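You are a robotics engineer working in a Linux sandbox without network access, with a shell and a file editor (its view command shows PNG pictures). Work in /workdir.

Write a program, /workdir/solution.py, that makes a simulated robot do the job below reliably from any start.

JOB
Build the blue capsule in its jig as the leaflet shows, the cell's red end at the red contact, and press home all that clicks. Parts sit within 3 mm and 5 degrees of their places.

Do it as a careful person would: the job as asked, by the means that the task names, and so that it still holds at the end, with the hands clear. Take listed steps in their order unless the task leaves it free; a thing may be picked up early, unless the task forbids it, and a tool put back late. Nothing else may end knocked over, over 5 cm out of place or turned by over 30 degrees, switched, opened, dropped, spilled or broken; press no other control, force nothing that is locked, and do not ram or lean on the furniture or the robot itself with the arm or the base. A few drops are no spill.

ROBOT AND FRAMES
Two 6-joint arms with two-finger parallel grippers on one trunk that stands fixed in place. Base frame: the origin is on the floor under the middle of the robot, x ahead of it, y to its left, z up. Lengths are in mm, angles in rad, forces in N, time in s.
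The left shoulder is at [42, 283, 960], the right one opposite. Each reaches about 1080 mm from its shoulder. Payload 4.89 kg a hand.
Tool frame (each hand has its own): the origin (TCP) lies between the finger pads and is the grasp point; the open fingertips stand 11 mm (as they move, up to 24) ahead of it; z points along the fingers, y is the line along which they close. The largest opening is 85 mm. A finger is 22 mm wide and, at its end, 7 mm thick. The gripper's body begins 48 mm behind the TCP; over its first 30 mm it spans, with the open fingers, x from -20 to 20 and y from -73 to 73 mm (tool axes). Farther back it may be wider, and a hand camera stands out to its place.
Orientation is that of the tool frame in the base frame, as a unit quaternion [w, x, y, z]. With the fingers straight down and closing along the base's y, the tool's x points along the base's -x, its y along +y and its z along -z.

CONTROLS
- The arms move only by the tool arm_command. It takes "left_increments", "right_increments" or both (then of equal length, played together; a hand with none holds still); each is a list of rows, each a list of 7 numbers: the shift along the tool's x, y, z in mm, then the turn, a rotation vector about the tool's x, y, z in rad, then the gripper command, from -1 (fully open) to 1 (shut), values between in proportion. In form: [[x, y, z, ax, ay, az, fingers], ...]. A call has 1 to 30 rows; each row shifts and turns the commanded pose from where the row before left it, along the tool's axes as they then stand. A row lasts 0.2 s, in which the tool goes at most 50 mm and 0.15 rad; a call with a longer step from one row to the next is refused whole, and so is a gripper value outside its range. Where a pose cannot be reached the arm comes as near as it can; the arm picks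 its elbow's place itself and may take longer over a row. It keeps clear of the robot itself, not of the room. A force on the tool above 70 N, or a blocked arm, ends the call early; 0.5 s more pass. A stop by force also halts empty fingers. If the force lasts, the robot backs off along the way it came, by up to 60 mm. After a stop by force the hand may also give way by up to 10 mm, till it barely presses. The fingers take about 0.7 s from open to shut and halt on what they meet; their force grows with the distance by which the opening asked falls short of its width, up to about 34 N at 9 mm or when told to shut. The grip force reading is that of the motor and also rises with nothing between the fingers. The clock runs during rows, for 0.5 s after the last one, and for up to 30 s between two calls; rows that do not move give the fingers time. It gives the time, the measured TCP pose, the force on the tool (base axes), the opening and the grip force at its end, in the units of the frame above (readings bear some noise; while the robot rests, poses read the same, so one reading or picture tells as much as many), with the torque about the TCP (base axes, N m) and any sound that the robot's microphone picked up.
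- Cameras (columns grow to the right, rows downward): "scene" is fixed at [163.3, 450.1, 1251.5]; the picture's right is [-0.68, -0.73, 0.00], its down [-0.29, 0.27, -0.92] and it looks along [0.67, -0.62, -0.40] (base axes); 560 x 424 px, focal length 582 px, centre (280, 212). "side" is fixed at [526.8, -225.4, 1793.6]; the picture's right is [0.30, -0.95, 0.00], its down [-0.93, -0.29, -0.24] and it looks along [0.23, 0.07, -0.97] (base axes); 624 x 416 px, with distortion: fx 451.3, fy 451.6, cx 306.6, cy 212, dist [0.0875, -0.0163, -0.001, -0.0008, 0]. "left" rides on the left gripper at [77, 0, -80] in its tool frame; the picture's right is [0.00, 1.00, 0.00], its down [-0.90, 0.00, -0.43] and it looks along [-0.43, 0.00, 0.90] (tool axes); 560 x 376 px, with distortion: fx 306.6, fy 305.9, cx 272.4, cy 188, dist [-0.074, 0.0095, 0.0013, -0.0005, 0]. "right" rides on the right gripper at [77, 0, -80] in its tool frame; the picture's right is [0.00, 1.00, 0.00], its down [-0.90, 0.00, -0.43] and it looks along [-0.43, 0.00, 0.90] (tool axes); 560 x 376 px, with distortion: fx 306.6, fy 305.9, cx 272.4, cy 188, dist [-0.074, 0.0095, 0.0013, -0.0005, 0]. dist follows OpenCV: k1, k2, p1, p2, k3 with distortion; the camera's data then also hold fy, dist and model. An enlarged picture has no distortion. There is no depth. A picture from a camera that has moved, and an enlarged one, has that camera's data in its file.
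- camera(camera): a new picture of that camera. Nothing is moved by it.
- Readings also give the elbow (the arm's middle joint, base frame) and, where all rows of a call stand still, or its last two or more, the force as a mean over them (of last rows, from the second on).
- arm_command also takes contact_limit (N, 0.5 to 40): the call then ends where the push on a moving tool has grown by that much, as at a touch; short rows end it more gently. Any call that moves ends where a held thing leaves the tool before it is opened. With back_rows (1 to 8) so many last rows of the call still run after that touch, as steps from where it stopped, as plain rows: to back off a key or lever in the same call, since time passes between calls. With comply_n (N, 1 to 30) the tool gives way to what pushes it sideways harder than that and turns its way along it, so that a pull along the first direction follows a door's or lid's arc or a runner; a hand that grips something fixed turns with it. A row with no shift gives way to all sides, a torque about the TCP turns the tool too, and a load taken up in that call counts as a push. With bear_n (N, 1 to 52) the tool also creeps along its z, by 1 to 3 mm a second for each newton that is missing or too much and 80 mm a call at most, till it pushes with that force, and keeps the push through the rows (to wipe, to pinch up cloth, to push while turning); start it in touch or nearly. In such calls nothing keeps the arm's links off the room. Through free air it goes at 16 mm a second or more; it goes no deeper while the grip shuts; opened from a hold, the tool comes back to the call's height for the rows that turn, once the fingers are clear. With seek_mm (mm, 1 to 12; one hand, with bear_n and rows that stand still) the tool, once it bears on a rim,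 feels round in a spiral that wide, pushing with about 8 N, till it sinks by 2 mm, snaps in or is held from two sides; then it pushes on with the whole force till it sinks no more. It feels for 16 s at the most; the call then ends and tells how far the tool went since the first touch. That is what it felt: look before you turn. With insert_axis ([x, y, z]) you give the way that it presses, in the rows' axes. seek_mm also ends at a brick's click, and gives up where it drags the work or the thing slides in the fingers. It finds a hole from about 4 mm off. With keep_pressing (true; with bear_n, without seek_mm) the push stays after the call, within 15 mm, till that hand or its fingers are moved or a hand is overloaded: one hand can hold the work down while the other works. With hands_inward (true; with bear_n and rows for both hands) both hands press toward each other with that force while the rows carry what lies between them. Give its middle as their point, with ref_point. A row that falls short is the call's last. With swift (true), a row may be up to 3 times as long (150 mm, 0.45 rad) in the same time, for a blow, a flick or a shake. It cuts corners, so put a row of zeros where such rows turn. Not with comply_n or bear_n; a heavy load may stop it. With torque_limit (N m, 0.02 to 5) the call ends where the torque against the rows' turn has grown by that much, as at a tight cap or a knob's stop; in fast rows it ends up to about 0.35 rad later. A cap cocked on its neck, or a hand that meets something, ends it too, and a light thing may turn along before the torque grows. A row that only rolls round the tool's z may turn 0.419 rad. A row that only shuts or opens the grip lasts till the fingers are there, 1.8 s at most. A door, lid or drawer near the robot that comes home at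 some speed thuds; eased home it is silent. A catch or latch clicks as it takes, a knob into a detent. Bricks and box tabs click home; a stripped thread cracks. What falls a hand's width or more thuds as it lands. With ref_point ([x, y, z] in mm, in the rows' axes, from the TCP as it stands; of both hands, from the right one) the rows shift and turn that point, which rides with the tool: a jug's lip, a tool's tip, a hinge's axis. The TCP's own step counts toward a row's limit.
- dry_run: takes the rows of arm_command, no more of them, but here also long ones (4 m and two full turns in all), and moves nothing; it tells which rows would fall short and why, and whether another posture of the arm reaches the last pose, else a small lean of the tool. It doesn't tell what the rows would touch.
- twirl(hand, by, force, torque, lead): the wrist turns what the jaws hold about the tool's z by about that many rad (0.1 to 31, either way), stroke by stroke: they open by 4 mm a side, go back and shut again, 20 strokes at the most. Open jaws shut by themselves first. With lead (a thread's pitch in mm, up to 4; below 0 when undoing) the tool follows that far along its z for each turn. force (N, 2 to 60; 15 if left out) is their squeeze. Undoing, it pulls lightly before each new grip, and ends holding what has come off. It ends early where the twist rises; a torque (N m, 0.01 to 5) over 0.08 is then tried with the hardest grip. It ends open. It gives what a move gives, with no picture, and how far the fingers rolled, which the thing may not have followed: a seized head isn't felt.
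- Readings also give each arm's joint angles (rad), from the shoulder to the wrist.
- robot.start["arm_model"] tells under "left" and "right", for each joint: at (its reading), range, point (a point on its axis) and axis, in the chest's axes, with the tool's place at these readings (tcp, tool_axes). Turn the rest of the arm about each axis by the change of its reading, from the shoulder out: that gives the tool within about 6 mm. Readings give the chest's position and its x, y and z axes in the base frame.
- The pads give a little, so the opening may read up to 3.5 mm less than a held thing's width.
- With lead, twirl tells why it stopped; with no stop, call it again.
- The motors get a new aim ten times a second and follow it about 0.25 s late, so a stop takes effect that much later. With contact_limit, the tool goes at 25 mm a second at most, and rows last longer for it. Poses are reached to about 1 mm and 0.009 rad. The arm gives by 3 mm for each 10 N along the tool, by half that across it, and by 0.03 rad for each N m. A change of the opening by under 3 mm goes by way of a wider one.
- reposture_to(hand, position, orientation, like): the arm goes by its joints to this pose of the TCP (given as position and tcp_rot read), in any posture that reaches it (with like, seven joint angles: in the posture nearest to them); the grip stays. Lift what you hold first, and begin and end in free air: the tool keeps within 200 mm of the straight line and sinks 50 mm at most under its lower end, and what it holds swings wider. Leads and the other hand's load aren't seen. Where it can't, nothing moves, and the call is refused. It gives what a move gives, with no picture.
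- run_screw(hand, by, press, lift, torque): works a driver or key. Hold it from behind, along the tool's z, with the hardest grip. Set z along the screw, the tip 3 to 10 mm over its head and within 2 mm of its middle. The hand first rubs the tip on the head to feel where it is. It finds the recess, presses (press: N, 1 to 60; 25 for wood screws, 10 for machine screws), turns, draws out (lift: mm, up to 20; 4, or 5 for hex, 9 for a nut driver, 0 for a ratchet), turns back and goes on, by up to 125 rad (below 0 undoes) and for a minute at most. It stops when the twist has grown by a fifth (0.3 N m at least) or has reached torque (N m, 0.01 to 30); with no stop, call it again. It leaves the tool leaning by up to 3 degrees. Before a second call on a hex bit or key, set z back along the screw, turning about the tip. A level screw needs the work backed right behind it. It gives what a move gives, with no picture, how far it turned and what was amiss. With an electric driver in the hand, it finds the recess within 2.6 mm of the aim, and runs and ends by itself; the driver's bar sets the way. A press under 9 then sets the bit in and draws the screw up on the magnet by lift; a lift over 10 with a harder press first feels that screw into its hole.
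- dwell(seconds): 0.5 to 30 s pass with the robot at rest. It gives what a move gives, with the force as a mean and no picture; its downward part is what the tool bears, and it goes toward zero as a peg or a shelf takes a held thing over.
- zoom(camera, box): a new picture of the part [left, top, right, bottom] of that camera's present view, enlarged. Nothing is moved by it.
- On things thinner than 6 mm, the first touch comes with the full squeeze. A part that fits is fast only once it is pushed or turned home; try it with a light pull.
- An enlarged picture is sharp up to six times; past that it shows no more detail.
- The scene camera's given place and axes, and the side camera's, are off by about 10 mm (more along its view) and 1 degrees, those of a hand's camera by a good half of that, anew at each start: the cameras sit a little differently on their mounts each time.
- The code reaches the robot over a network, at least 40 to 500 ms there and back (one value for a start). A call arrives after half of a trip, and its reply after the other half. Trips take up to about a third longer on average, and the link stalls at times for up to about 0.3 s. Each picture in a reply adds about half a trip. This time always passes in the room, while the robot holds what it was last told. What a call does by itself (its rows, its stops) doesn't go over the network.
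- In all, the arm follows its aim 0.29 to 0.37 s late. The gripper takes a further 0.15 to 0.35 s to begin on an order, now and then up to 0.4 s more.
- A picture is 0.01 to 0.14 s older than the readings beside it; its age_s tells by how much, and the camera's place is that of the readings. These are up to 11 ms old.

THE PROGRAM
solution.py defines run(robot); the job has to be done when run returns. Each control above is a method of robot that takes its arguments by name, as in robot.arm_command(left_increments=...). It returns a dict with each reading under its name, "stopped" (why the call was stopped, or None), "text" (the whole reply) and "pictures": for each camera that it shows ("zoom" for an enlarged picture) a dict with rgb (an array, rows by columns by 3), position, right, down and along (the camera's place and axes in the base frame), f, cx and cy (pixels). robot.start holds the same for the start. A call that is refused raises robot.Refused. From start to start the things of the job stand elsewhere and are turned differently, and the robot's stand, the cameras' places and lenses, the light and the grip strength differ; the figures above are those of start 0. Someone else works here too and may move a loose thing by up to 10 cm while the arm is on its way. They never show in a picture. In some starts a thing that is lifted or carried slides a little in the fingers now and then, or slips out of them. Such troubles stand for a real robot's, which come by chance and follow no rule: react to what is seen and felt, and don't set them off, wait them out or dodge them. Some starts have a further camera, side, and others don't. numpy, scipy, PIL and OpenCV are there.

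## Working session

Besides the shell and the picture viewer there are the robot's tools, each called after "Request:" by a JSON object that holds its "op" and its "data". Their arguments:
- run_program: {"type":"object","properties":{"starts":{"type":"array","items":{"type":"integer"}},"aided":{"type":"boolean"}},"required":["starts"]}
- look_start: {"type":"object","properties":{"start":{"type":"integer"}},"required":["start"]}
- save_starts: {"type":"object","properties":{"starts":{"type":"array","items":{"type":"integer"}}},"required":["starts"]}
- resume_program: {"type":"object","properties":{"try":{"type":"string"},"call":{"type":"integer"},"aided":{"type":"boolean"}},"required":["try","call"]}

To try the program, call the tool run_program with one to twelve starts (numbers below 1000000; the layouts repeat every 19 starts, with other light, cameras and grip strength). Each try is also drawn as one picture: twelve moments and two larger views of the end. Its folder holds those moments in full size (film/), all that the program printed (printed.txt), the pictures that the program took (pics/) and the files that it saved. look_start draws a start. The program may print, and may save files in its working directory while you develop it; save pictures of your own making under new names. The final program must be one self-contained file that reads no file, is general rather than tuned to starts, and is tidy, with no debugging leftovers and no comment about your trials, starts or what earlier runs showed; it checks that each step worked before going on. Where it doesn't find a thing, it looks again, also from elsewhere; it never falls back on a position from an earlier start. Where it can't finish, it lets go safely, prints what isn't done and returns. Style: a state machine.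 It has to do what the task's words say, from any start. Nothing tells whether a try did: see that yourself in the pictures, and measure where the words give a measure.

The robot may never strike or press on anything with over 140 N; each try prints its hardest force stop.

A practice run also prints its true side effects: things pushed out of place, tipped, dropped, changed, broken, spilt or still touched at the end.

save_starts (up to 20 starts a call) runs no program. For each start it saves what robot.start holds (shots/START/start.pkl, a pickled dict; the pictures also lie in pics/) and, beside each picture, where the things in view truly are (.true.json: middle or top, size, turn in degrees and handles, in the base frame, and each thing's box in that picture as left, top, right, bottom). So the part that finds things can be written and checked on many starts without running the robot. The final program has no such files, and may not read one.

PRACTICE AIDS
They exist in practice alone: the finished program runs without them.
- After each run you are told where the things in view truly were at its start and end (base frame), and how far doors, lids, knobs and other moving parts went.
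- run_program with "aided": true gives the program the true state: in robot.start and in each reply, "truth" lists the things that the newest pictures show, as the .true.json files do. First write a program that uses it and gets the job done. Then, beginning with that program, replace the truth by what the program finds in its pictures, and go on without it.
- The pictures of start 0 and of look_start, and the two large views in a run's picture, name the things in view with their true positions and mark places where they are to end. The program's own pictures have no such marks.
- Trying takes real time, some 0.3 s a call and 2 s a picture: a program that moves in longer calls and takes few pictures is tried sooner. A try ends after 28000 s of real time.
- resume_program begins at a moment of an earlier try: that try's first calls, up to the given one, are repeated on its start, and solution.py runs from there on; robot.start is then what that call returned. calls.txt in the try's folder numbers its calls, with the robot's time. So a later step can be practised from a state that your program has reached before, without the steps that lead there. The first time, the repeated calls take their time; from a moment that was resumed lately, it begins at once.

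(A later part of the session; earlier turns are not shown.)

```bash
cd /workdir && cat src/27_gripper.py src/28_kinds.py src/35_recognise.py src/45_bench.py src/68_steps.py
```

```text
# ----------------------------------------------------------------------------- gripper

FULL_OPENING = 85.0
PAD_HALF_WIDTH, PAD_LENGTH, PAD_THICKNESS, PAD_CORNER = 11.0, 37.0, 7.0, 4.5
CAMERA_MOUNT = pose([77, 0, -80], axes_from([-0.9027, 0, -0.4302], [-0.4302, 0, 0.9027]))


def tip_length(opening):
    """How far the fingertips stand ahead of the TCP: they swing on an arc."""
    return np.sqrt(57.15 ** 2 - (opening / 2 - 5.9) ** 2) - 32.8


def finger_boxes(opening):
    """The pads and their backs, as boxes (pose, half sizes) in the tool frame."""
    half, tip = opening / 2, tip_length(opening)
    pad = (PAD_HALF_WIDTH, PAD_THICKNESS / 2, PAD_LENGTH / 2)
    return [piece for side in (-1, 1) for piece in (
        (pose([0, side * (half + pad[1]), tip - pad[2]]), pad),
        (pose([0, side * (half + 10), tip - 22]), (7.5, 3, 15.5)))]


def body_boxes(opening):
    """The fingers' links, the palm and the housing, as boxes in the tool frame."""
    half, tip = opening / 2, tip_length(opening)
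    boxes = [(pose([0, 0, -74]), (20, 42, 26)), (pose([0, 0, -130]), (36, 36, 30)),
             (pose([-42, 0, -102]), (11, 16, 18))]
    links = [((half + 7, tip - 44), (13, -79), 18), ((half + 7, tip - 44), (half + 26, tip - 50), 14),
             ((half + 26, tip - 50), (57 + half / 4, -63 - half / 1.8), 14)]
    for side in (-1, 1):
        for start, end, half_width in links:
            start, end = (np.array([0, side * y, z]) for y, z in (start, end))
            boxes.append((pose((start + end) / 2, axes_from(X, end - start)),
                          (6.5, half_width, length(end - start) / 2 + 6)))
    return boxes


def box_points(boxes, spacing):
    """Points on a regular mesh over the faces of these boxes."""
    points = []
    for at, halves in boxes:
        mesh = np.stack(grid(*(np.linspace(-1, 1, 2 + int(2 * half / spacing)) for half in halves)), -1)
        points.append(apply(at, mesh[np.abs(mesh).max(1) == 1] * halves))
    return np.concatenate(points)


@functools.lru_cache(64)
def fingertip_points(opening, spacing):
    points = box_points(finger_boxes(opening), spacing)
    return points[points[:, 2] > tip_length(opening) - 26]


@functools.lru_cache(64)
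def body_points(opening):
    return box_points(body_boxes(opening) + [(CAMERA_MOUNT @ pose([0, 0, -19]), (15, 15, 17))], 22)


def hand_points(opening):
    return np.r_[box_points(finger_boxes(opening), 25), body_points(opening)]


def gripper_triangles(opening, margin=0.6):
    return triangles_of([face for at, halves in finger_boxes(opening) + body_boxes(opening)
                         for x, y, z in [np.add(halves, margin)]
                         for face in loft("any", [(-z, x, y, 0), (z, x, y, 0)], at)])
# ------------------------------------------------------------------------ kinds of part

Hold = collections.namedtuple("Hold", "centre halves azimuths")
# The slack is how much less than the width the opening may read once the fingers hold the thing.
Grasps = collections.namedtuple("Grasps", "tools width costs slack", defaults=[4.5])


class Kind:
    """A sort of thing: its model, the turns that leave it the same, and where to grip it.

    The hold is a box or a cylinder of the model, with the directions to close on it from.
    Its rest is the way up in which it is built in.
    """

    def __init__(self, name, faces, paints, hold=None, turned=False, half_turn=None, most_lean=1.1, rest=pose()):
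        self.name, self.paints, self.hold = name, paints, hold
        self.turned, self.most_lean, self.rest = turned, most_lean, rest
        self.round = turned or bool(hold) and len(hold.azimuths) > 4
        self.shape = Shape(faces)
        centre = hold.centre if hold else self.shape.middle
        self.flips = pose(centre) @ spin(np.pi * np.eye(3)) @ inverse(pose(centre))
        self.twins = np.array([pose()] + ([] if half_turn is None else [self.flips[np.argmax(half_turn)]]))
        spins = spin(around(24 if turned else 1)[:, None] * Z)
        self.symmetries = (self.twins[:, None] @ spins).reshape(-1, 4, 4)

    def nearest(self, at, other, by_sight=False):
        """Of the poses that are, or only look, just like this one, that which is turned most like the other."""
        twins = at @ self.twins
        if self.turned or by_sight and self.round:
            twins = np.array([pose(twin[:3, 3], swing(other[:3, 2], twin[:3, 2]) @ other[:3, :3])
                              for twin in twins])
        return twins[np.argmax((twins[:, :3, :3] * other[:3, :3]).sum((1, 2)))]

    def offset(self, at, goal):
        """How far a pose's middle is from the goal's, and by what angle it is turned."""
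        goal = self.nearest(goal, at)
        return (apply(at, self.shape.middle) - apply(goal, self.shape.middle),
                length(rotvec(at[:3, :3] @ goal[:3, :3].T)))

    def tilt(self, at):
        """By what angle a thing at this pose would have to be tipped to rest the right way up."""
        return angle_between((at @ self.symmetries @ inverse(self.rest))[:, :3, 2], Z).min()

    def alike(self, at, other, distance, angle):
        shift, twist = self.offset(at, other)
        return length(shift) < distance and twist < angle

    def turns(self):
        """Ways in which it might lie, to begin a search with."""
        if self.shape.radius > 60:
            return turn(around(40)[:, None] * Z)
        if self.round:
            ups = np.r_[all_directions(72), direction(around(24))]
            return np.array([swing(Z, up) for up in ups])
        ups = np.r_[np.eye(3), -np.eye(3), direction(around(8), 0.5), direction(around(4), 1.05)]
        return np.concatenate([turn(around(18)[:, None] * Z) @ swing(up, Z) for up in ups])

    def grasps(self):
        """Sets of tool poses, in the model's frame, at which the pads have a good hold from above."""
        return [self.grasps_from(azimuth, inverse(self.rest)) for azimuth in self.hold.azimuths]

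    def odd_grasps(self):
        """The same from the side and from below."""
        return [self.grasps_from(azimuth, spin(Y * np.pi / 2 * quarters) @ inverse(self.rest))
                for azimuth in self.hold.azimuths for quarters in (1, 2)]

    def grasps_from(self, azimuth, facing):
        flat = not self.round
        half_x, half_y, half_z = np.abs(turn(Z * azimuth * flat) @ self.hold.halves)
        tip = tip_length(2 * half_y)
        leans = np.arange(-6, 7) * np.radians(11.25)
        lean, depth, side = grid(leans[np.abs(leans) <= self.most_lean],
                                 np.arange(-half_z + 4, half_z + 8, max(1.1, half_z / 6)), np.arange(-12, 13, 3))
        tools = (facing @ spin(lean[:, None] * Y) @ pose(axes=axes_from(Y, -Z))
                 @ pose(side[:, None] * X + (depth - tip)[:, None] * Z))
        face = np.stack(grid(np.linspace(-half_x, half_x, 15) * flat, [0], np.linspace(-half_z, half_z, 41)), -1)
        touch = apply(inverse(tools), face)
        beyond = np.abs(touch[..., ::2] - [0, tip - PAD_LENGTH / 2]) - [PAD_HALF_WIDTH, PAD_LENGTH / 2]
        covered = length(np.maximum(beyond + PAD_CORNER, 0)) < PAD_CORNER - 0.5
        count = np.maximum(covered.sum(1), 1)[:, None]
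        middle = np.einsum("gn,gni->gi", covered, touch) / count
        span = np.sqrt(12 * (covered * length(touch - middle[:, None]) ** 2 / count).sum(1))
        bite = tip - middle[:, 2]
        costs = 12 / np.clip(span, 1, 16) + 5 / np.clip(bite, 1, 6) + 0.06 * np.abs(middle[:, 0]) + 0.02 * np.abs(side)
        tools = pose(self.hold.centre, turn(Z * azimuth)) @ tools
        good = np.flatnonzero((span > 4) & (bite > 2) & (np.abs(middle[:, 0]) < 8.5))
        good = good[self.clears(tools[good], 2 * half_y + 4)]
        return Grasps(tools[good], 2 * half_y, costs[good])

    def clears(self, tools, opening):
        """Whether the gripper, at these poses in the model's frame, keeps off the thing."""
        own = apply(inverse(tools), self.shape.probes)
        return ~np.any([(np.abs(apply(inverse(at), own)) < np.add(halves, 1)).all(-1).any(-1)
                        for at, halves in finger_boxes(opening) + body_boxes(opening)], 0)

    def rough_grasps(self, at):
        """Grips from above across a thing as it lies. It may turn in them, so they only serve to move it."""
        yaw, lean, slope, side, depth = grid(around(24), [0, -0.4, 0.4, -0.8, 0.8], [0, -0.25, 0.25],
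                                             np.linspace(-0.5, 0.5, 5), [-1, 2, 5])
        tools = (inverse(at) @ pose(apply(at, np.array(self.hold.centre)), turn(yaw[:, None] * Z))
                 @ pose(side[:, None] * self.shape.radius * X) @ spin(lean[:, None] * Y) @ spin(slope[:, None] * X)
                 @ pose(axes=axes_from(Y, -Z)) @ pose(depth[:, None] * Z))
        x, y, z = apply(inverse(tools), self.shape.probes).transpose(2, 0, 1)
        passed = (np.abs(x) < PAD_HALF_WIDTH + 1 + 15 * np.abs(lean[:, None])) & (z < 1)
        low, high = np.where(passed, y, 0).min(1), np.where(passed, y, 0).max(1)
        bite = np.minimum(PAD_HALF_WIDTH - np.abs(x), -z).max(1)
        widths = np.where(bite > 5, 3 * np.ceil((high - low) / 3), np.inf)
        wedge = np.ptp(np.where(passed & (x > -2), y, 0), axis=1) - np.ptp(np.where(passed & (x < 2), y, 0), axis=1)
        costs = (1.5 * np.abs(side) + 0.3 * (5 - depth) + 3 * np.abs(slope) + 0.4 * np.abs(wedge)
                 + 4 * np.log(widths / widths.min()))
        for width in np.unique(widths[widths < FULL_OPENING - PICK_PLAY]):
            same = np.flatnonzero(widths == width)
            centred = tools[same] @ pose((low + high)[same, None] / 2 * Y - tip_length(width) * Z)
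            clear = self.clears(centred, width + 4)
            yield Grasps(centred[clear], float(width), costs[same[clear]], slack=width - 3)


LOWER_SHELL = Kind("lower shell", lower_shell_faces(), ["blue"])
CELL = Kind("cell", cell_faces(), ["green"], Hold((0, 0, 32.4), (8.95, 8.95, 11), [0]),
            turned=True, most_lean=0.8, rest=spin(Y * np.pi / 2))
SENSOR = Kind("sensor", sensor_faces(), ["brass", "gloss black"], Hold((0, 0, 17), (10.95, 10.95, 16), [0]), turned=True)
CARTRIDGE = Kind("drying cartridge", cartridge_faces(), ["orange", "white"], Hold((0, 0, 18), (7, 7, 17), [0]),
                 turned=True, half_turn=X)
BUFFER = Kind("rubber buffer", buffer_faces(), ["black"], Hold((0, 0, 18), (11.5, 11.5, 17.5), [0]),
              turned=True, half_turn=X)
BOARD = Kind("logger board", board_faces(), ["green"], Hold((-23.06, 0, 7.6), (9.65, 8.7, 6.1), around(4)))
RADIO = Kind("radio module", radio_faces(), ["red"], Hold((0, 0, 11.2), (9.8, 7.3, 5.25), around(4)))
BEEPER = Kind("beeper module", beeper_faces(), ["black"], Hold((0, 0, 10.7), (6.97, 6.97, 4.4), around(12) / 2),
              half_turn=Z)
UPPER_SHELL = Kind("upper shell", upper_shell_faces(), ["blue"], Hold((0, 0, 8), (14, 28.75, 8), [0]),
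                   half_turn=Z, most_lean=0.65)
PIN = Kind("push pin", pin_faces(), ["grey"], Hold((0, 0, 17.9), (6.96, 6.96, 3.6), [0]), turned=True)
BUNG = Kind("rubber bung", bung_faces(), ["black"], Hold((0, 0, 10.1), (9.47, 9.47, 3.4), [0]), turned=True)
BLOCKS = [Kind("kitting block", box("black", 0, 0, x, y, 0, 18)[:-1] + patch("slate", 0, 0, 18, x, y), ["slate"],
               half_turn=Z) for x, y in ((75, 70), (85, 95))]
SHELL_HULL = Shape(loft("blue", capsule_rings(LOWER_WALL)), 2)
JIG = Kind("jig", jig_faces(), ["steel"])
PARTS = [CELL, SENSOR, CARTRIDGE, BUFFER, BOARD, RADIO, BEEPER, UPPER_SHELL, PIN, BUNG]
# ------------------------------------------------------------------------- recognising

LEAST_GRADE, SURE_GRADE = 0.4, 0.7


class Thing:
    """Something of a known kind at a pose; the grade tells how well the pictures bear it out."""

    def __init__(self, kind, at, grade=1.0):
        self.kind, self.at, self.grade = kind, at, grade

    @property
    def middle(self):
        return apply(self.at, self.kind.shape.middle)

    @property
    def lowest(self):
        return apply(self.at, self.kind.shape.corners)[:, 2].min()


def guesses(kind, views, place, doubt, floor, keep=10):
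    """Rough fits of a kind near a place, all different and the best first."""
    patches = [Patch(view, place, kind.shape.radius + doubt + 4) for view in views]
    things = []
    for at, score in zip(*search(kind.shape, patches, kind.turns, place, doubt, floor, keep)):
        if not any(kind.alike(at, thing.at, 2.5, 0.3) for thing in things):
            things.append(Thing(kind, at, score))
    return things


def fitted(kind, views, at, reaches=(2, 1.2, 0.7, 0.4), **options):
    at, support = refine(kind.shape, views, at, reaches, **options)
    return Thing(kind, at, support * colour_fit(kind.shape, views, at))


def recognise(kind, views, place, doubt, floor, terrain=None):
    """The best exact fit of a kind near a place; it may also lie the other way round.

    A thing neither sinks into the floor nor floats over the terrain.
    """
    def fit(at):
        reaches = (6, 4, 2, 1.2, 0.7, 0.4)[2 * (kind.shape.radius < 60):]
        thing = fitted(kind, views, at, reaches, least_share=0.7)
        upside_down = kind.nearest(thing.at, pose())[2, 2] < -0.7
        gap = terrain.headroom(apply(thing.at, kind.shape.points), 2) if terrain else 0
        thing.grade -= 0.1 * max(floor - 2.5 - thing.lowest, 0) + 0.02 * max(gap - 6, 0) + 0.06 * upside_down
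        return thing

    rough = guesses(kind, views, place, doubt, floor)
    if rough[0].grade < 0.3:
        return rough[0]
    best = best_of(fit(thing.at) for thing in rough[:3] if thing.grade > 0.8 * rough[0].grade)
    if best.grade < LEAST_GRADE or kind not in PARTS:
        return best
    return best_of([best] + [fit(best.at @ flip) for flip in kind.flips[:1 if kind.turned else 3]])


def best_of(things):
    return max(things, key=lambda thing: thing.grade)
# ------------------------------------------------------------------------------- bench

USUAL_LEVEL = 750.0  # a workbench's usual height, for the first look only


class Terrain:
    """The height of whatever stands on the table, for each square mm."""

    CORNER, SIZE = np.array([450, -950]), np.array([900, 1600])

    def __init__(self, level, clouds):
        heights = np.full(self.SIZE.prod(), level, np.float32)
        for cloud in clouds:
            np.maximum.at(heights, self.cells(cloud), cloud[:, 2].astype(np.float32))
        self.maps = {0: heights.reshape(self.SIZE)}

    def cells(self, points):
        rows, columns = (np.clip(points[..., i] - (self.CORNER[i] - 0.5), 0, self.SIZE[i] - 1).astype(np.int32)
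                         for i in (0, 1))
        return rows * self.SIZE[1] + columns

    def heights(self, points, margin):
        """The greatest height within margin mm of each point."""
        if margin not in self.maps:
            form = cv2.MORPH_ELLIPSE if margin < 25 else cv2.MORPH_RECT
            self.maps[margin] = cv2.dilate(self.maps[0], cv2.getStructuringElement(form, (2 * margin + 1,) * 2))
        return self.maps[margin].take(self.cells(points))

    def headroom(self, points, margin):
        return (points[..., 2] - self.heights(points, margin)).min(-1)


class Bench:
    """What is known of the table: its level, the leaflet, and the things on it."""

    def __init__(self):
        self.level = USUAL_LEVEL
        self.unseen = 65.0  # how tall the things may be that are not known
        self.table = np.zeros((0, 2))  # an outline round all that has been seen to stand on it
        self.leaflet = None
        self.things = []
        self.drawn = None, None

    def extend_table(self):
        corners = [apply(thing.at, thing.kind.shape.corners)[:, :2] for thing in self.things if thing.grade > 0.6]
        self.table = cv2.convexHull(np.concatenate([self.table] + corners, dtype=np.float32))[:, 0]

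    def solids(self, but=()):
        solids = [(thing.kind.shape, thing.at) for thing in self.things if thing not in but]
        return solids + [(self.leaflet, pose())] * (self.leaflet is not None)

    def terrain(self, but=()):
        solids = self.solids(but)
        key = [self.level] + [(id(shape), at.tobytes()) for shape, at in solids]
        if key != self.drawn[0]:
            self.drawn = key, Terrain(key[0], [apply(at, shape.cloud) for shape, at in solids])
        return self.drawn[1]

    def screen(self, views, place, radius, but=()):
        """Tells the views which known things may hide what lies round a place."""
        for view in views:
            line = np.linspace(place, view.eye, 60)
            view.screens = np.concatenate([view.hands] + [
                apply(at, shape.triangles) - Z for shape, at in self.solids(but)
                if length(line - apply(at, shape.middle)).min() < radius + shape.radius])
        return views
# --------------------------------------------------------------------- the leaflet's steps

# A part's seat is given in its base's frame. It first meets its guides depth mm above the seat.
# It is eased into them with the touch, and pushed home with the force at most, both in N.
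# One that clicks has points to press on, along its base.
Step = collections.namedtuple("Step", "kind base seat depth touch force press_points", defaults=[()])
STEPS = [
    Step(CELL, LOWER_SHELL, shifted(CELL.rest, [-56.45, 0, 15]), 18.0, 8, 24, [0]),
    Step(SENSOR, LOWER_SHELL, pose([SENSOR_X, 0, FLOOR_Z]), 10.9, 7, 12),
    Step(CARTRIDGE, LOWER_SHELL, pose([CARTRIDGE_X, 0, FLOOR_Z]), 10.9, 7, 12),
    *(Step(BUFFER, LOWER_SHELL, pose([x, 0, FLOOR_Z]), 44.1, 10, 15) for x in (-POST_X, POST_X)),
    Step(BOARD, LOWER_SHELL, pose([-23, 0, PILLAR_Z]), 5.5, 4, 7),
    Step(BEEPER, BOARD, pose([*BEEPER_SOCKET, SOCKET_Z - 5.8]), 5.8, 5, 14, [0]),
    Step(RADIO, BOARD, pose([*RADIO_SOCKET, SOCKET_Z - 5.9]), 5.9, 5, 18, [0]),
    Step(UPPER_SHELL, LOWER_SHELL, pose([0, 0, RIM_Z]), 5.4, 8, 30, [-55, 55]),
    *(Step(PIN, UPPER_SHELL, pose([x, 0, 26 - 13.2]), 13.2, 6, 25, [0]) for x in (-POST_X, POST_X)),
    Step(BUNG, UPPER_SHELL, pose([0, 0, 26 - 5.57]), 5.57, 14, 25, [0]),
]
```

```bash
cd /workdir && cat src/30_vision.py src/40_arm.py
```

```text
# ---------------------------------------------------------------------------- pictures

VIEW_SLIP = 0.0006  # rad by which a whole picture may be off, as the arm is not quite stiff
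PLAIN, SHADY = (1.0,), (1.0, 0.6, 0.35)  # how brightly things are lit in the open, and in the fingers or the shell


class Camera:
    """A hand camera.

    Calibration finds its error, which is how it truly sits on its mount, and its offset,
    by which the readings of its arm differ from those of the other.
    """

    def __init__(self, picture):
        self.size = np.array(picture["rgb"].shape[1::-1], float)
        self.focal = picture["f"]
        self.centre = np.array([picture["cx"], picture["cy"]])
        self.bulge = np.asarray(picture.get("dist", (0, 0)))[:2]
        self.error, self.offset = pose(), np.zeros(3)
        self.table_colour = np.median(picture["rgb"], (0, 1))

    @property
    def mount(self):
        return CAMERA_MOUNT @ self.error

    def box(self, tool, point, span):
        """The part of the picture that shows a point and span mm round it."""
        seen = apply(inverse(tool @ self.mount), point)
        ray = seen[:2] / seen[2]
        ray = ray * (1 + self.bulge[0] * (ray @ ray) + self.bulge[1] * (ray @ ray) ** 2)
        half = self.size / 2 * np.clip(span * self.focal / seen[2] / self.size[1], 1 / 6, 1)
        middle = np.clip(self.centre + self.focal * ray, half, self.size - half)
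        return np.r_[np.maximum(middle - half, 0), np.minimum(middle + half, self.size)]


def tool_pose(picture):
    return pose(picture["position"], axes_from(picture["down"], picture["along"])) @ inverse(CAMERA_MOUNT)


def likeness(tones, paint):
    """From 0 to 1: how well these tones fit a paint, or an array of paints."""
    off, line = (tones - SHADES[paint]) / SPREADS[paint], ((GLARES - SHADES) / SPREADS)[paint]
    along, span = dot(off, line), dot(line, line)
    share = np.clip(along / span, 0, 1)
    miss = (dot(off, off) - share * (2 * along - share * span)) / 10
    return 1 / (1 + miss * miss * miss)


class View:
    """One undistorted picture of a hand camera. Its screens are triangles that hide things."""

    def __init__(self, camera, picture, screens):
        self.camera, self.picture, self.tool = camera, picture, tool_pose(picture)
        self.hands = self.screens = screens
        self.focal = picture["f"]
        self.size = np.array(picture["rgb"].shape[1::-1])
        self.centre = np.array([picture["cx"], picture["cy"]]) - 0.5
        self.image = cv2.GaussianBlur(picture["rgb"].astype(np.uint16) * 256, (0, 0), 0.7)
        self.lights = PLAIN
        self.gauge_exposure()

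    def gauge_exposure(self):
        """Where much of the table shows, its brightness tells how the picture was exposed."""
        self.exposure = 1.0
        tones = self.tones(self.image[::6, ::6].reshape(-1, 3) / np.float32(256))
        table = likeness(tones * np.float32([0.9, 1, 1]), PAINT["table"]) > 0.5
        if table.mean() > 0.15:
            self.exposure = float(np.exp(np.percentile(tones[table, 0], 60)))

    @property
    def at(self):
        return shifted(self.tool @ self.camera.mount, self.camera.offset)

    @property
    def eye(self):
        return self.at[:3, 3]

    def pixels(self, points):
        seen = apply(inverse(self.at), points)
        return self.centre + self.focal * seen[..., :2] / np.maximum(seen[..., 2:], 1)

    def rays(self, pixels):
        flat = (np.asarray(pixels, float) - self.centre) / self.focal
        return unit(np.concatenate([flat, np.ones_like(flat[..., :1])], -1)) @ self.at[:3, :3].T

    def on_level(self, pixels, height):
        rays = self.rays(pixels)
        return self.eye + rays * (height - self.eye[2]) / np.minimum(rays[..., 2:], -1e-3)

    def inside(self, pixels):
        return ((pixels > 3) & (pixels < self.size - 4)).all(-1)

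    def shows(self, points):
        """Which points lie in the picture with nothing known in front of them."""
        pixels = self.pixels(points)
        a, b, c = self.pixels(self.screens.reshape(-1, 3)).reshape(-1, 3, 2).transpose(1, 0, 2)
        near = ((np.minimum(np.minimum(a, b), c) < pixels.max(0, initial=0))
                & (np.maximum(np.maximum(a, b), c) > pixels.min(0, initial=np.inf))).all(1)
        return self.inside(pixels) & ~hidden(points - self.eye, self.screens[near] - self.eye, 1.0)

    def colours(self, pixels):
        return cv2.remap(self.image, pixels.astype(np.float32), None, cv2.INTER_LINEAR,
                         borderMode=cv2.BORDER_REPLICATE) / np.float32(256)

    def tones(self, colours):
        logs = np.log((colours / np.float32(self.exposure * self.camera.table_colour) + 0.08) / 1.08)
        return logs @ np.array([[1 / 3, 1, 0], [1 / 3, -1, -1], [1 / 3, 0, 1]], np.float32)

    def fits(self, colours, *paints):
        """How well these colours fit each of the paints, in whichever light suits them best."""
        tones = self.tones(np.stack([colours / np.float32(light) for light in self.lights]))
        return [likeness(tones, paint).max(0) for paint in paints]


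# ----------------------------------------------------------------------------- fitting

class Trace:
    """A shape's visible edges in one view, each matched with an edge of the picture."""

    def __init__(self, shape, view, at, most=320):
        self.shape, self.view = shape, view
        index, shown, weight = shape.edges_from(apply(inverse(at), view.eye), most)
        clear = view.shows(apply(at, shape.edge_points[index]))
        self.share = clear.mean() if len(clear) else 0.0
        self.index, self.shown, self.weight = index[clear], shown[clear], weight[clear]
        self.points = shape.edge_points[self.index]
        self.paints = np.where(self.shown, shape.edge_paints[self.index], PAINT["any"])
        self.slip = np.zeros(2)

    def match(self, at, reach):
        """Seeks the best edge up to reach mm to either side of each sample."""
        view, points = self.view, apply(at, self.points)
        pixels = view.pixels(points)
        along = unit(view.pixels(points + 0.1 * self.shape.tangents[self.index] @ at[:3, :3].T) - pixels)
        self.across = along[:, ::-1] * [-1, 1]
        pixels += self.slip
        self.per_mm = view.focal / length(points.mean(0) - view.eye)
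        self.reach = max(reach * self.per_mm, 2.0)
        steps = np.arange(-int(self.reach) - 4, int(self.reach) + 5)
        lines = pixels[:, None] + steps[:, None] * self.across[:, None]
        colours = sum(view.colours(lines + side * along[:, None]) for side in (-1.5, 0, 1.5)) / 3
        tones = view.tones(colours)
        light = (colours / 255) ** 2
        slope = length(light[:, 2:] - light[:, :-2])
        before, here, after = slope[:, 1:-3], slope[:, 2:-2], slope[:, 3:-1]
        change = length((tones[:, 4:-2] - tones[:, 2:-4]) * np.float32([1, 1.5, 1.5])) ** 2
        score = change / (change + 0.05 ** 2) * (0.6 + 0.4 * change / (change + 0.25 ** 2))
        score *= (here >= before) & (here > after)
        beside = np.s_[:, :-6], np.s_[:, 6:]
        for side, fits in enumerate(view.fits(colours, *self.paints.T[..., None])):
            rim = (self.paints[:, side] != PAINT["any"]) & ~self.shown[:, 1 - side]
            score *= (0.1 + 0.9 * fits[beside[side]]) * (1 - 0.3 * fits[beside[1 - side]] * rim[:, None])
        best = np.argmax(score * np.exp(-(steps[3:-3] / self.reach) ** 2), 1)
        row = np.arange(len(best))
        before, here, after = before[row, best], here[row, best], after[row, best]
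        self.offset = steps[3:-3][best] + np.clip(
            (after - before) / np.maximum(4 * here - 2 * before - 2 * after, 1e-6), -0.5, 0.5)
        self.found = pixels + self.offset[:, None] * self.across
        self.score = score[row, best]

    def equations(self, at, pivot):
        """Misses in pixels, their weights, and their slopes by the pose and by the camera."""
        view, camera = self.view, self.view.at
        points = apply(at, self.points)
        seen = apply(inverse(camera), points)
        flat = view.focal * seen[:, :2] / seen[:, 2:]
        miss = dot(flat + view.centre - self.found, self.across)
        slope = np.c_[self.across * view.focal, -dot(flat, self.across)] / seen[:, 2:]
        outer = slope @ camera[:3, :3].T
        weight = self.weight * self.score / (1 + ((miss + self.across @ self.slip) / (0.35 * self.reach)) ** 2)
        return (miss, weight, np.c_[outer, np.cross(points - pivot, outer)],
                np.c_[-slope, -np.cross(seen, slope)])

    def support(self):
        """The share of the edges that the picture bears out."""
        near = np.abs(self.offset) < max(1.2, 0.35 * self.per_mm)
        return np.average(near * np.minimum(self.score / 0.2, 1), weights=self.weight)


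def nudged(at, step, pivot):
    return pose(pivot + step[:3], turn(step[3:6])) @ pose(-pivot) @ at


def traces_of(shape, views, at, most=320):
    traces = [Trace(shape, view, at, most) for view in views]
    return [trace for trace in traces if len(trace.index) >= 8]


def refine(shape, views, at, reaches=(3, 2, 1.2, 0.7, 0.4), loose=(20, 20, 20, 1, 1, 1), cameras=(),
           least_share=0.0):
    """Fits a pose, and the errors of these cameras, to the pictures' edges.

    loose tells how far the pose may be off. Gives the pose and the share of edges found,
    which counts less where the views together show less than least_share of the outline.
    """
    first, traces = at, []
    for number, reach in enumerate(reaches):
        if number % 2 == 0 and (number + 1 < len(reaches) or not traces):
            traces = traces_of(shape, views, at, 600 if cameras else 320)
        if not traces:
            return at, 0.0
        for trace in traces:
            trace.match(at, reach)
        for _ in range(3):
            pivot = apply(at, shape.middle)
            gone = [pivot - apply(first, shape.middle), rotvec(at[:3, :3] @ first[:3, :3].T)]
            spread = [loose]
            for camera in cameras:
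                gone += [camera.error[:3, 3], rotvec(camera.error[:3, :3])]
                spread.append([5, 5, 10, 0.01, 0.01, 0.01])
            normal = np.diag(1 / np.concatenate(spread) ** 2)
            pull, slips = normal @ np.concatenate(gone), []
            for trace in traces:
                miss, weight, by_pose, by_camera = trace.equations(at, pivot)
                slopes = np.hstack([by_pose] + [by_camera * (camera is trace.view.camera) for camera in cameras])
                terms = np.c_[slopes, miss, trace.across]
                sums = terms.T @ (terms * weight[:, None]) / trace.reach ** 2
                slips.append(np.linalg.solve(sums[-2:, -2:] + np.eye(2) / (VIEW_SLIP * trace.view.focal) ** 2,
                                             sums[-2:, :-2]))
                sums = sums[:-2, :-2] - sums[:-2, -2:] @ slips[-1]
                normal += sums[:-1, :-1]
                pull += sums[:-1, -1]
            step = -np.linalg.solve(normal, pull)
            for trace, slip in zip(traces, slips):
                trace.slip = -slip @ np.r_[step, 1]
            at = nudged(at, step, pivot)
            for camera, own in zip(cameras, step[6:].reshape(-1, 6)):
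                camera.error = camera.error @ pose(own[:3], turn(own[3:6]))
    for trace in traces:
        trace.match(at, 0.5)
    shares = np.array([trace.share for trace in traces])
    return at, float(shares @ [trace.support() for trace in traces] / max(shares.sum(), least_share))


def anchor(view, shape, at):
    """Shifts a view so that a thing whose pose is known lies where it should. Gives its support."""
    trace = Trace(shape, view, at, 1500)
    if len(trace.index) < 25:
        return 0.0
    for reach in (1.5, 1.0, 0.6, 0.4):
        trace.match(at, reach)
        for _ in range(3):
            miss, weight, _, _ = trace.equations(at, at[:3, 3])
            weighted = trace.across.T * weight
            trace.slip = -np.linalg.solve(weighted @ trace.across + 0.3 * np.eye(2), weighted @ miss)
    trace.match(at, 0.5)
    if trace.support() > 0.4:
        view.centre = view.centre + trace.slip
    return trace.support()


def colour_fit(shape, views, at):
    """The share of a shape's visible surface that has the right colour."""
    fits = [np.zeros(1)]
    for view in views:
        index = shape.surface_from(apply(inverse(at), view.eye), 200)
        index = index[view.shows(apply(at, shape.points[index]))]
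        if len(index):
            colours = view.colours(view.pixels(apply(at, shape.points[index]))[None])[0]
            fits += view.fits(colours, shape.paints[index])
    return float(np.concatenate(fits).mean())


# --------------------------------------------------------------------------- searching

class Patch:
    """What a view shows round one place, as coarse maps of edges and paints to score poses by."""

    SIZE = 128
    BLURS = (4.0, 2.2, 1.2)

    def __init__(self, view, place, half_span):
        self.at = pose(view.eye, axes_from(view.at[:3, 1], place - view.eye))
        self.focal = np.float32(length(place - view.eye) * self.SIZE / 2 / half_span)
        rows, columns = (np.indices((2 * self.SIZE,) * 2) + 0.5 - self.SIZE) / (2 * self.focal)
        rays = np.stack([columns, rows, np.ones_like(rows)], -1)
        points = apply(self.at, rays * length(place - view.eye))
        colours = cv2.resize(view.colours(view.pixels(points)), (self.SIZE,) * 2, interpolation=cv2.INTER_AREA)
        clear = view.shows(points[4::8, 4::8].reshape(-1, 3)).reshape(self.SIZE // 4, -1)
        clear = np.kron(clear, np.ones((4, 4), np.float32))
        self.paints = np.stack(view.fits(colours, *PAINT.values())) * clear + 0.5 * (1 - clear)
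        field = self.edge_field(view.tones(colours)) * clear[..., None]
        self.edges = [cv2.GaussianBlur(field, (0, 0), blur) * 2.5 * blur for blur in self.BLURS]

    @staticmethod
    def edge_field(tones):
        """Thin edges as vectors of twice their angle, so that both senses count alike."""
        smooth = cv2.GaussianBlur(tones * np.float32([1, 1.5, 1.5]), (0, 0), 0.7)
        across, down = (cv2.Scharr(smooth, cv2.CV_32F, *order) / 32 for order in ((1, 0), (0, 1)))
        field = np.stack([dot(across, across) - dot(down, down), 2 * dot(across, down)], -1)
        nearby = cv2.GaussianBlur(length(field), (0, 0), 2.0) * 5.5
        return field / (nearby + 0.025 ** 2)[..., None]

    def scores(self, shape, poses, level):
        """For each pose, how well its edges and how well its paints fit."""
        seen = (inverse(self.at) @ poses).astype(np.float32)
        sight = -np.einsum("nij,ni->nj", seen[:, :3, :3], apply(seen, shape.middle))
        points, tangents, weights, paints = (array[np.argmax(sight @ SIGHT_LINES.T, 1)]
                                             for array in shape.sketches)
        points = seen[:, :3, :3] @ points + seen[:, :3, 3:]
        pixels = np.clip(points[:, :2] / points[:, 2:] * self.focal + self.SIZE // 2, 0, self.SIZE - 1)
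        columns, rows = pixels.astype(np.int32).transpose(1, 0, 2)
        cells, count = rows * self.SIZE + columns, weights.shape[1]
        x, y = (seen[:, :2, :3] @ tangents).transpose(1, 0, 2)
        field = self.edges[level].reshape(-1, 2).take(cells[:, :count], 0)
        edges = (field[..., 0] * (y * y - x * x) - field[..., 1] * 2 * x * y) / (x * x + y * y + 1e-4)
        return (dot(np.clip(edges, 0, 1), weights),
                self.paints.take(paints * self.SIZE ** 2 + cells[:, count:]).mean(1))


def search(shape, patches, turns, place, doubt, floor, keep):
    """Likely poses of a shape within about doubt mm of a place, best first, with their scores.

    A pose for each of the turns climbs by random trials; the worse half drops out each round.
    """
    random = np.random.default_rng(0)
    turns = np.resize(turns, (max(len(turns), 96), 3, 3))
    middles, budget = np.tile(place, (len(turns), 1)), max(4 * len(turns), 1200)
    hull = thinned(shape.corners, 40) - shape.middle
    for level, share in ((0, 1), (0, 0.5), (0, 0.3), (1, 0.2), (1, 0.12), (1, 0.08), (2, 0.05), (2, 0.03)):
        steps = random.normal(size=(2, len(turns), max(budget // len(turns), 4), 3))
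        steps[:, :, 0] = 0
        tilt = min(0.6 * np.sqrt(share), 0.25) * min(1, 12 / shape.radius) * (share < 1)
        new_middles = (middles[:, None] + steps[0] * share * doubt * 0.6).reshape(-1, 3)
        new_turns = (turn(steps[1] * tilt) @ turns[:, None]).reshape(-1, 3, 3)
        poses = pose(new_middles - new_turns @ shape.middle, new_turns)
        edges, paints = np.mean([patch.scores(shape, poses, level) for patch in patches], 0)
        sunk = np.maximum(floor - 2 - new_middles[:, 2] - (new_turns[:, 2] @ hull.T).min(1), 0)
        scores = ((0.1 + edges) * paints / (1 + sunk / 10)).reshape(len(turns), -1)
        best = np.arange(len(turns)) * scores.shape[1] + scores.argmax(1)
        best = best[np.argsort(-scores.max(1))[:len(turns) if share == 1 else max(len(turns) // 2, keep)]]
        middles, turns = new_middles[best], new_turns[best]
    return poses[best], scores.ravel()[best]
# -------------------------------------------------------------------------------- arms

UPPER_ARM, FOREARM, WRIST_OFFSET, WRIST_LINK, TOOL_LENGTH = 425.0, 392.0, 134.0, 100.0, 242.0
ROLL_LIMIT = 2.98
STIFFNESS = 3.0  # N for each mm that the tool is held back
FINGERS_DOWN = axes_from(Y, -Z)


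class Trouble(Exception):
    """A step did not work as it should; the job may try it again."""


class Arm:
    """One arm with its gripper and camera: kinematics and plain moves."""

    def __init__(self, robot, name):
        self.robot, self.name = robot, name
        start = robot.start
        self.base = np.add(start["chest position"], start["arm_model"][name]["point"][0])
        self.mirror = np.array([1, 1 if name == "right" else -1, 1.0])
        picture = start["pictures"].get(name) or robot.camera(camera=name)["pictures"][name]
        self.camera = Camera(picture)
        self.bias = tool_pose(picture)[:3, 3] - start[name + "_position"]
        self.clicks = 0
        self.note(start)
        self.aim = self.at.copy()
        self.asked_opening = FULL_OPENING

    def note(self, reply):
        w, x, y, z = reply[self.name + "_tcp_rot"]
        self.at = pose(reply[self.name + "_position"] + self.bias + self.camera.offset,
                       Rotation.from_quat([x, y, z, w]).as_matrix())
        self.opening = reply[self.name + "_width"]
        self.force = np.array(reply[self.name + "_wrist_force"])
        self.clicks += len(re.findall("snap|click", " ".join(re.findall("heard:.*", reply.get("text", "")))))
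        self.reply = reply

    def shift_readings(self, shift):
        self.camera.offset = self.camera.offset + shift
        self.at, self.aim = shifted(self.at, shift), shifted(self.aim, shift)

    def own_side(self, at):
        """Poses seen from the first joint, mirrored so that both arms look alike."""
        return ((at[..., :3, 3] - self.base) * self.mirror,
                at[..., :3, :3] * np.outer(self.mirror, self.mirror))

    def angles(self, at):
        """The arm's swivel and the wrist's pitch, bend and roll for these tool poses."""
        place, axes = self.own_side(at)
        centre = place - TOOL_LENGTH * axes[..., 2]
        swivel = azimuth_of(centre) - np.arcsin(
            WRIST_OFFSET / np.maximum(length(centre[..., :2]), WRIST_OFFSET))
        axes = turn(-swivel[..., None] * Z) @ axes
        pitch = np.arctan2(-axes[..., 0, 2], -axes[..., 2, 2])
        bend = np.arcsin(np.clip(axes[..., 1, 2], -1, 1))
        roll = np.arctan2(axes[..., 1, 0], axes[..., 1, 1])
        return swivel, pitch, bend, roll

    def compose(self, position, pitch, bend, roll):
        """The tool poses at these places with these wrist angles."""
        place = (position - self.base) * self.mirror
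        swivel = azimuth_of(place) - np.arcsin(np.clip(
            (WRIST_OFFSET + TOOL_LENGTH * np.sin(bend)) / length(place[..., :2]), -1, 1))
        axes = (turn(swivel[..., None] * Z) @ turn(pitch[..., None] * Y)
                @ turn(bend[..., None] * X) @ FINGERS_DOWN @ turn(roll[..., None] * Z))
        return pose(position, axes * np.outer(self.mirror, self.mirror))

    def wrist_joints(self, at):
        """Centres and axes of the three wrist joints."""
        swivel, pitch, _, _ = self.angles(at)
        across = direction(swivel + np.pi / 2) * self.mirror
        ahead = direction(swivel, np.pi / 2 + pitch) * self.mirror
        along = at[..., :3, 2]
        third = at[..., :3, 3] - TOOL_LENGTH * along
        second = third - WRIST_LINK * ahead
        return (second - 127 * across, across), (second, ahead), (third, along)

    def spare_reach(self, at):
        """How far the arm could still stretch or fold at these poses; below 0 where it can't be."""
        _, pitch, bend, roll = self.angles(at)
        stretch = length(self.wrist_joints(at)[0][0] - self.base)
        easy = (np.abs(roll) < ROLL_LIMIT) & (np.abs(bend) < 1.15) & (pitch > -1.7) & (pitch < 1.2)
        folded = np.interp(stretch, [200, 300, 390, 430], [-100, 0, 8, 400])
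        return np.where(easy, np.minimum(UPPER_ARM + FOREARM - 4 - stretch, folded), -1000)

    def balls(self, at):
        """Centres of balls of 45 mm radius that cover the arm down to the wrist."""
        joints = self.wrist_joints(at)
        centres = [centre + step * axis for centre, axis in joints for step in (-25, 15, 55)]
        wrist, across = joints[0]
        span = wrist - self.base
        stretch = length(span)[..., None]
        part = (UPPER_ARM ** 2 - FOREARM ** 2 + stretch ** 2) / (2 * stretch)
        rise = np.sqrt(np.maximum(UPPER_ARM ** 2 - part ** 2, 0)) * self.mirror[1]
        elbow = self.base + unit(span) * part + unit(np.cross(span, across)) * rise
        centres += [wrist + (elbow - wrist) * share for share in np.linspace(0.15, 1, 6)]
        centres += [elbow + (self.base - elbow) * share + 165 * across for share in (0, 0.2, 0.4)]
        centres += [at[..., :3, 3] - back * at[..., :3, 2] for back in (150, 125)]
        return np.stack(centres, -2)

    def path(self, start, goal, step=40.0, split=1):
        """Poses along a straight line, split of them to a row, with the wrist turning evenly."""
        first, last = np.array(self.angles(start)[1:]), np.array(self.angles(goal)[1:])
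        shift = goal[:3, 3] - start[:3, 3]
        for count in itertools.count(max(1, int(np.ceil(length(shift) / step)))):
            share = np.linspace(0, 1, count * split + 1)[:, None]
            poses = self.compose(start[:3, 3] + share * shift, *(first + share * (last - first)).T)
            turns = rotvec(poses[:-1, :3, :3].transpose(0, 2, 1) @ poses[1:, :3, :3])
            if length(turns).max() * split < 0.145 or count > 200:
                return poses[1:]

    def follow(self, poses, opening=None, **options):
        """Goes through the poses, a row each. Tells whether the way was cut short."""
        if opening is not None:
            self.asked_opening = float(np.clip(opening, 0, FULL_OPENING))
        fingers = 1 - 2 * self.asked_opening / FULL_OPENING
        for first in range(0, len(poses), 30):
            rows, began = [], self.aim
            for goal in poses[first:first + 30]:
                step = inverse(self.aim) @ goal
                rows.append([*map(float, step[:3, 3]), *map(float, rotvec(step[:3, :3])), fingers])
                self.aim = goal
            self.note(self.robot.arm_command(**{self.name + "_increments": rows}, **options))
            if self.reply["stopped"]:
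                way = unit(self.aim[:3, 3] - began[:3, 3])
                on_line = shifted(began, way * (way @ (self.at[:3, 3] - began[:3, 3])))
                straight = length(on_line[:3, 3] - self.at[:3, 3]) < 3 and "contact_limit" in options
                self.aim = on_line if straight else self.at.copy()
                return True
        return False

    def settle(self, gain=0.25):
        """In free air the tool stands where it was told to, but for a little scatter."""
        error = self.at[:3, 3] - self.aim[:3, 3]
        twist = rotvec(self.at[:3, :3] @ self.aim[:3, :3].T)
        self.aim = pose(self.aim[:3, 3] + np.where(np.abs(error) > 2.2, 0.9, gain) * error,
                        turn((0.9 if length(twist) > 0.02 else 0.3) * twist) @ self.aim[:3, :3])

    def fly(self, poses, opening=None):
        """Goes through these poses in free air, and eases into the last."""
        poses = [self.aim, *poses]
        last = inverse(poses[-2]) @ poses[-1]
        if length(last[:3, 3]) > 8 or length(rotvec(last[:3, :3])) > 0.03:
            poses.insert(-1, poses[-2] @ pose(0.8 * last[:3, 3], turn(0.8 * rotvec(last[:3, :3]))))
        if self.follow(poses[1:] + poses[-1:], opening):
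            raise Trouble(f"the {self.name} arm was stopped: {self.reply['stopped']}")
        if "out of reach" in self.reply["text"] and length(self.at[:3, 3] - self.aim[:3, 3]) > 3:
            raise Trouble(f"the {self.name} arm fell short of its goal")
        self.settle()

    def move(self, goal, opening=None, step=40.0):
        self.fly(self.path(self.aim, goal, step), opening)

    def feel(self, shift, limit, step=2.0):
        """Goes straight on till something pushes back this hard. Tells whether it did."""
        count = int(np.clip(np.ceil(length(shift) / step), 1, 30))
        poses = [shifted(self.aim, shift * share) for share in np.arange(1, count + 1) / count]
        return self.follow(poses, contact_limit=limit)

    def approach(self, position, limit):
        """Feels its way to a place in legs, each of which makes up for the miss of the one before.

        Tells whether it got there.
        """
        for share, gain in ((0.45, 0.75), (0.6, 0.45), (1, 0)):
            if self.feel(share * (position - self.aim[:3, 3]), limit, step=3):
                return length(position - self.at[:3, 3]) < 2.5
            if gain:
                self.settle(gain)
        return True

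    def set_fingers(self, opening):
        self.follow([self.aim], opening)
```

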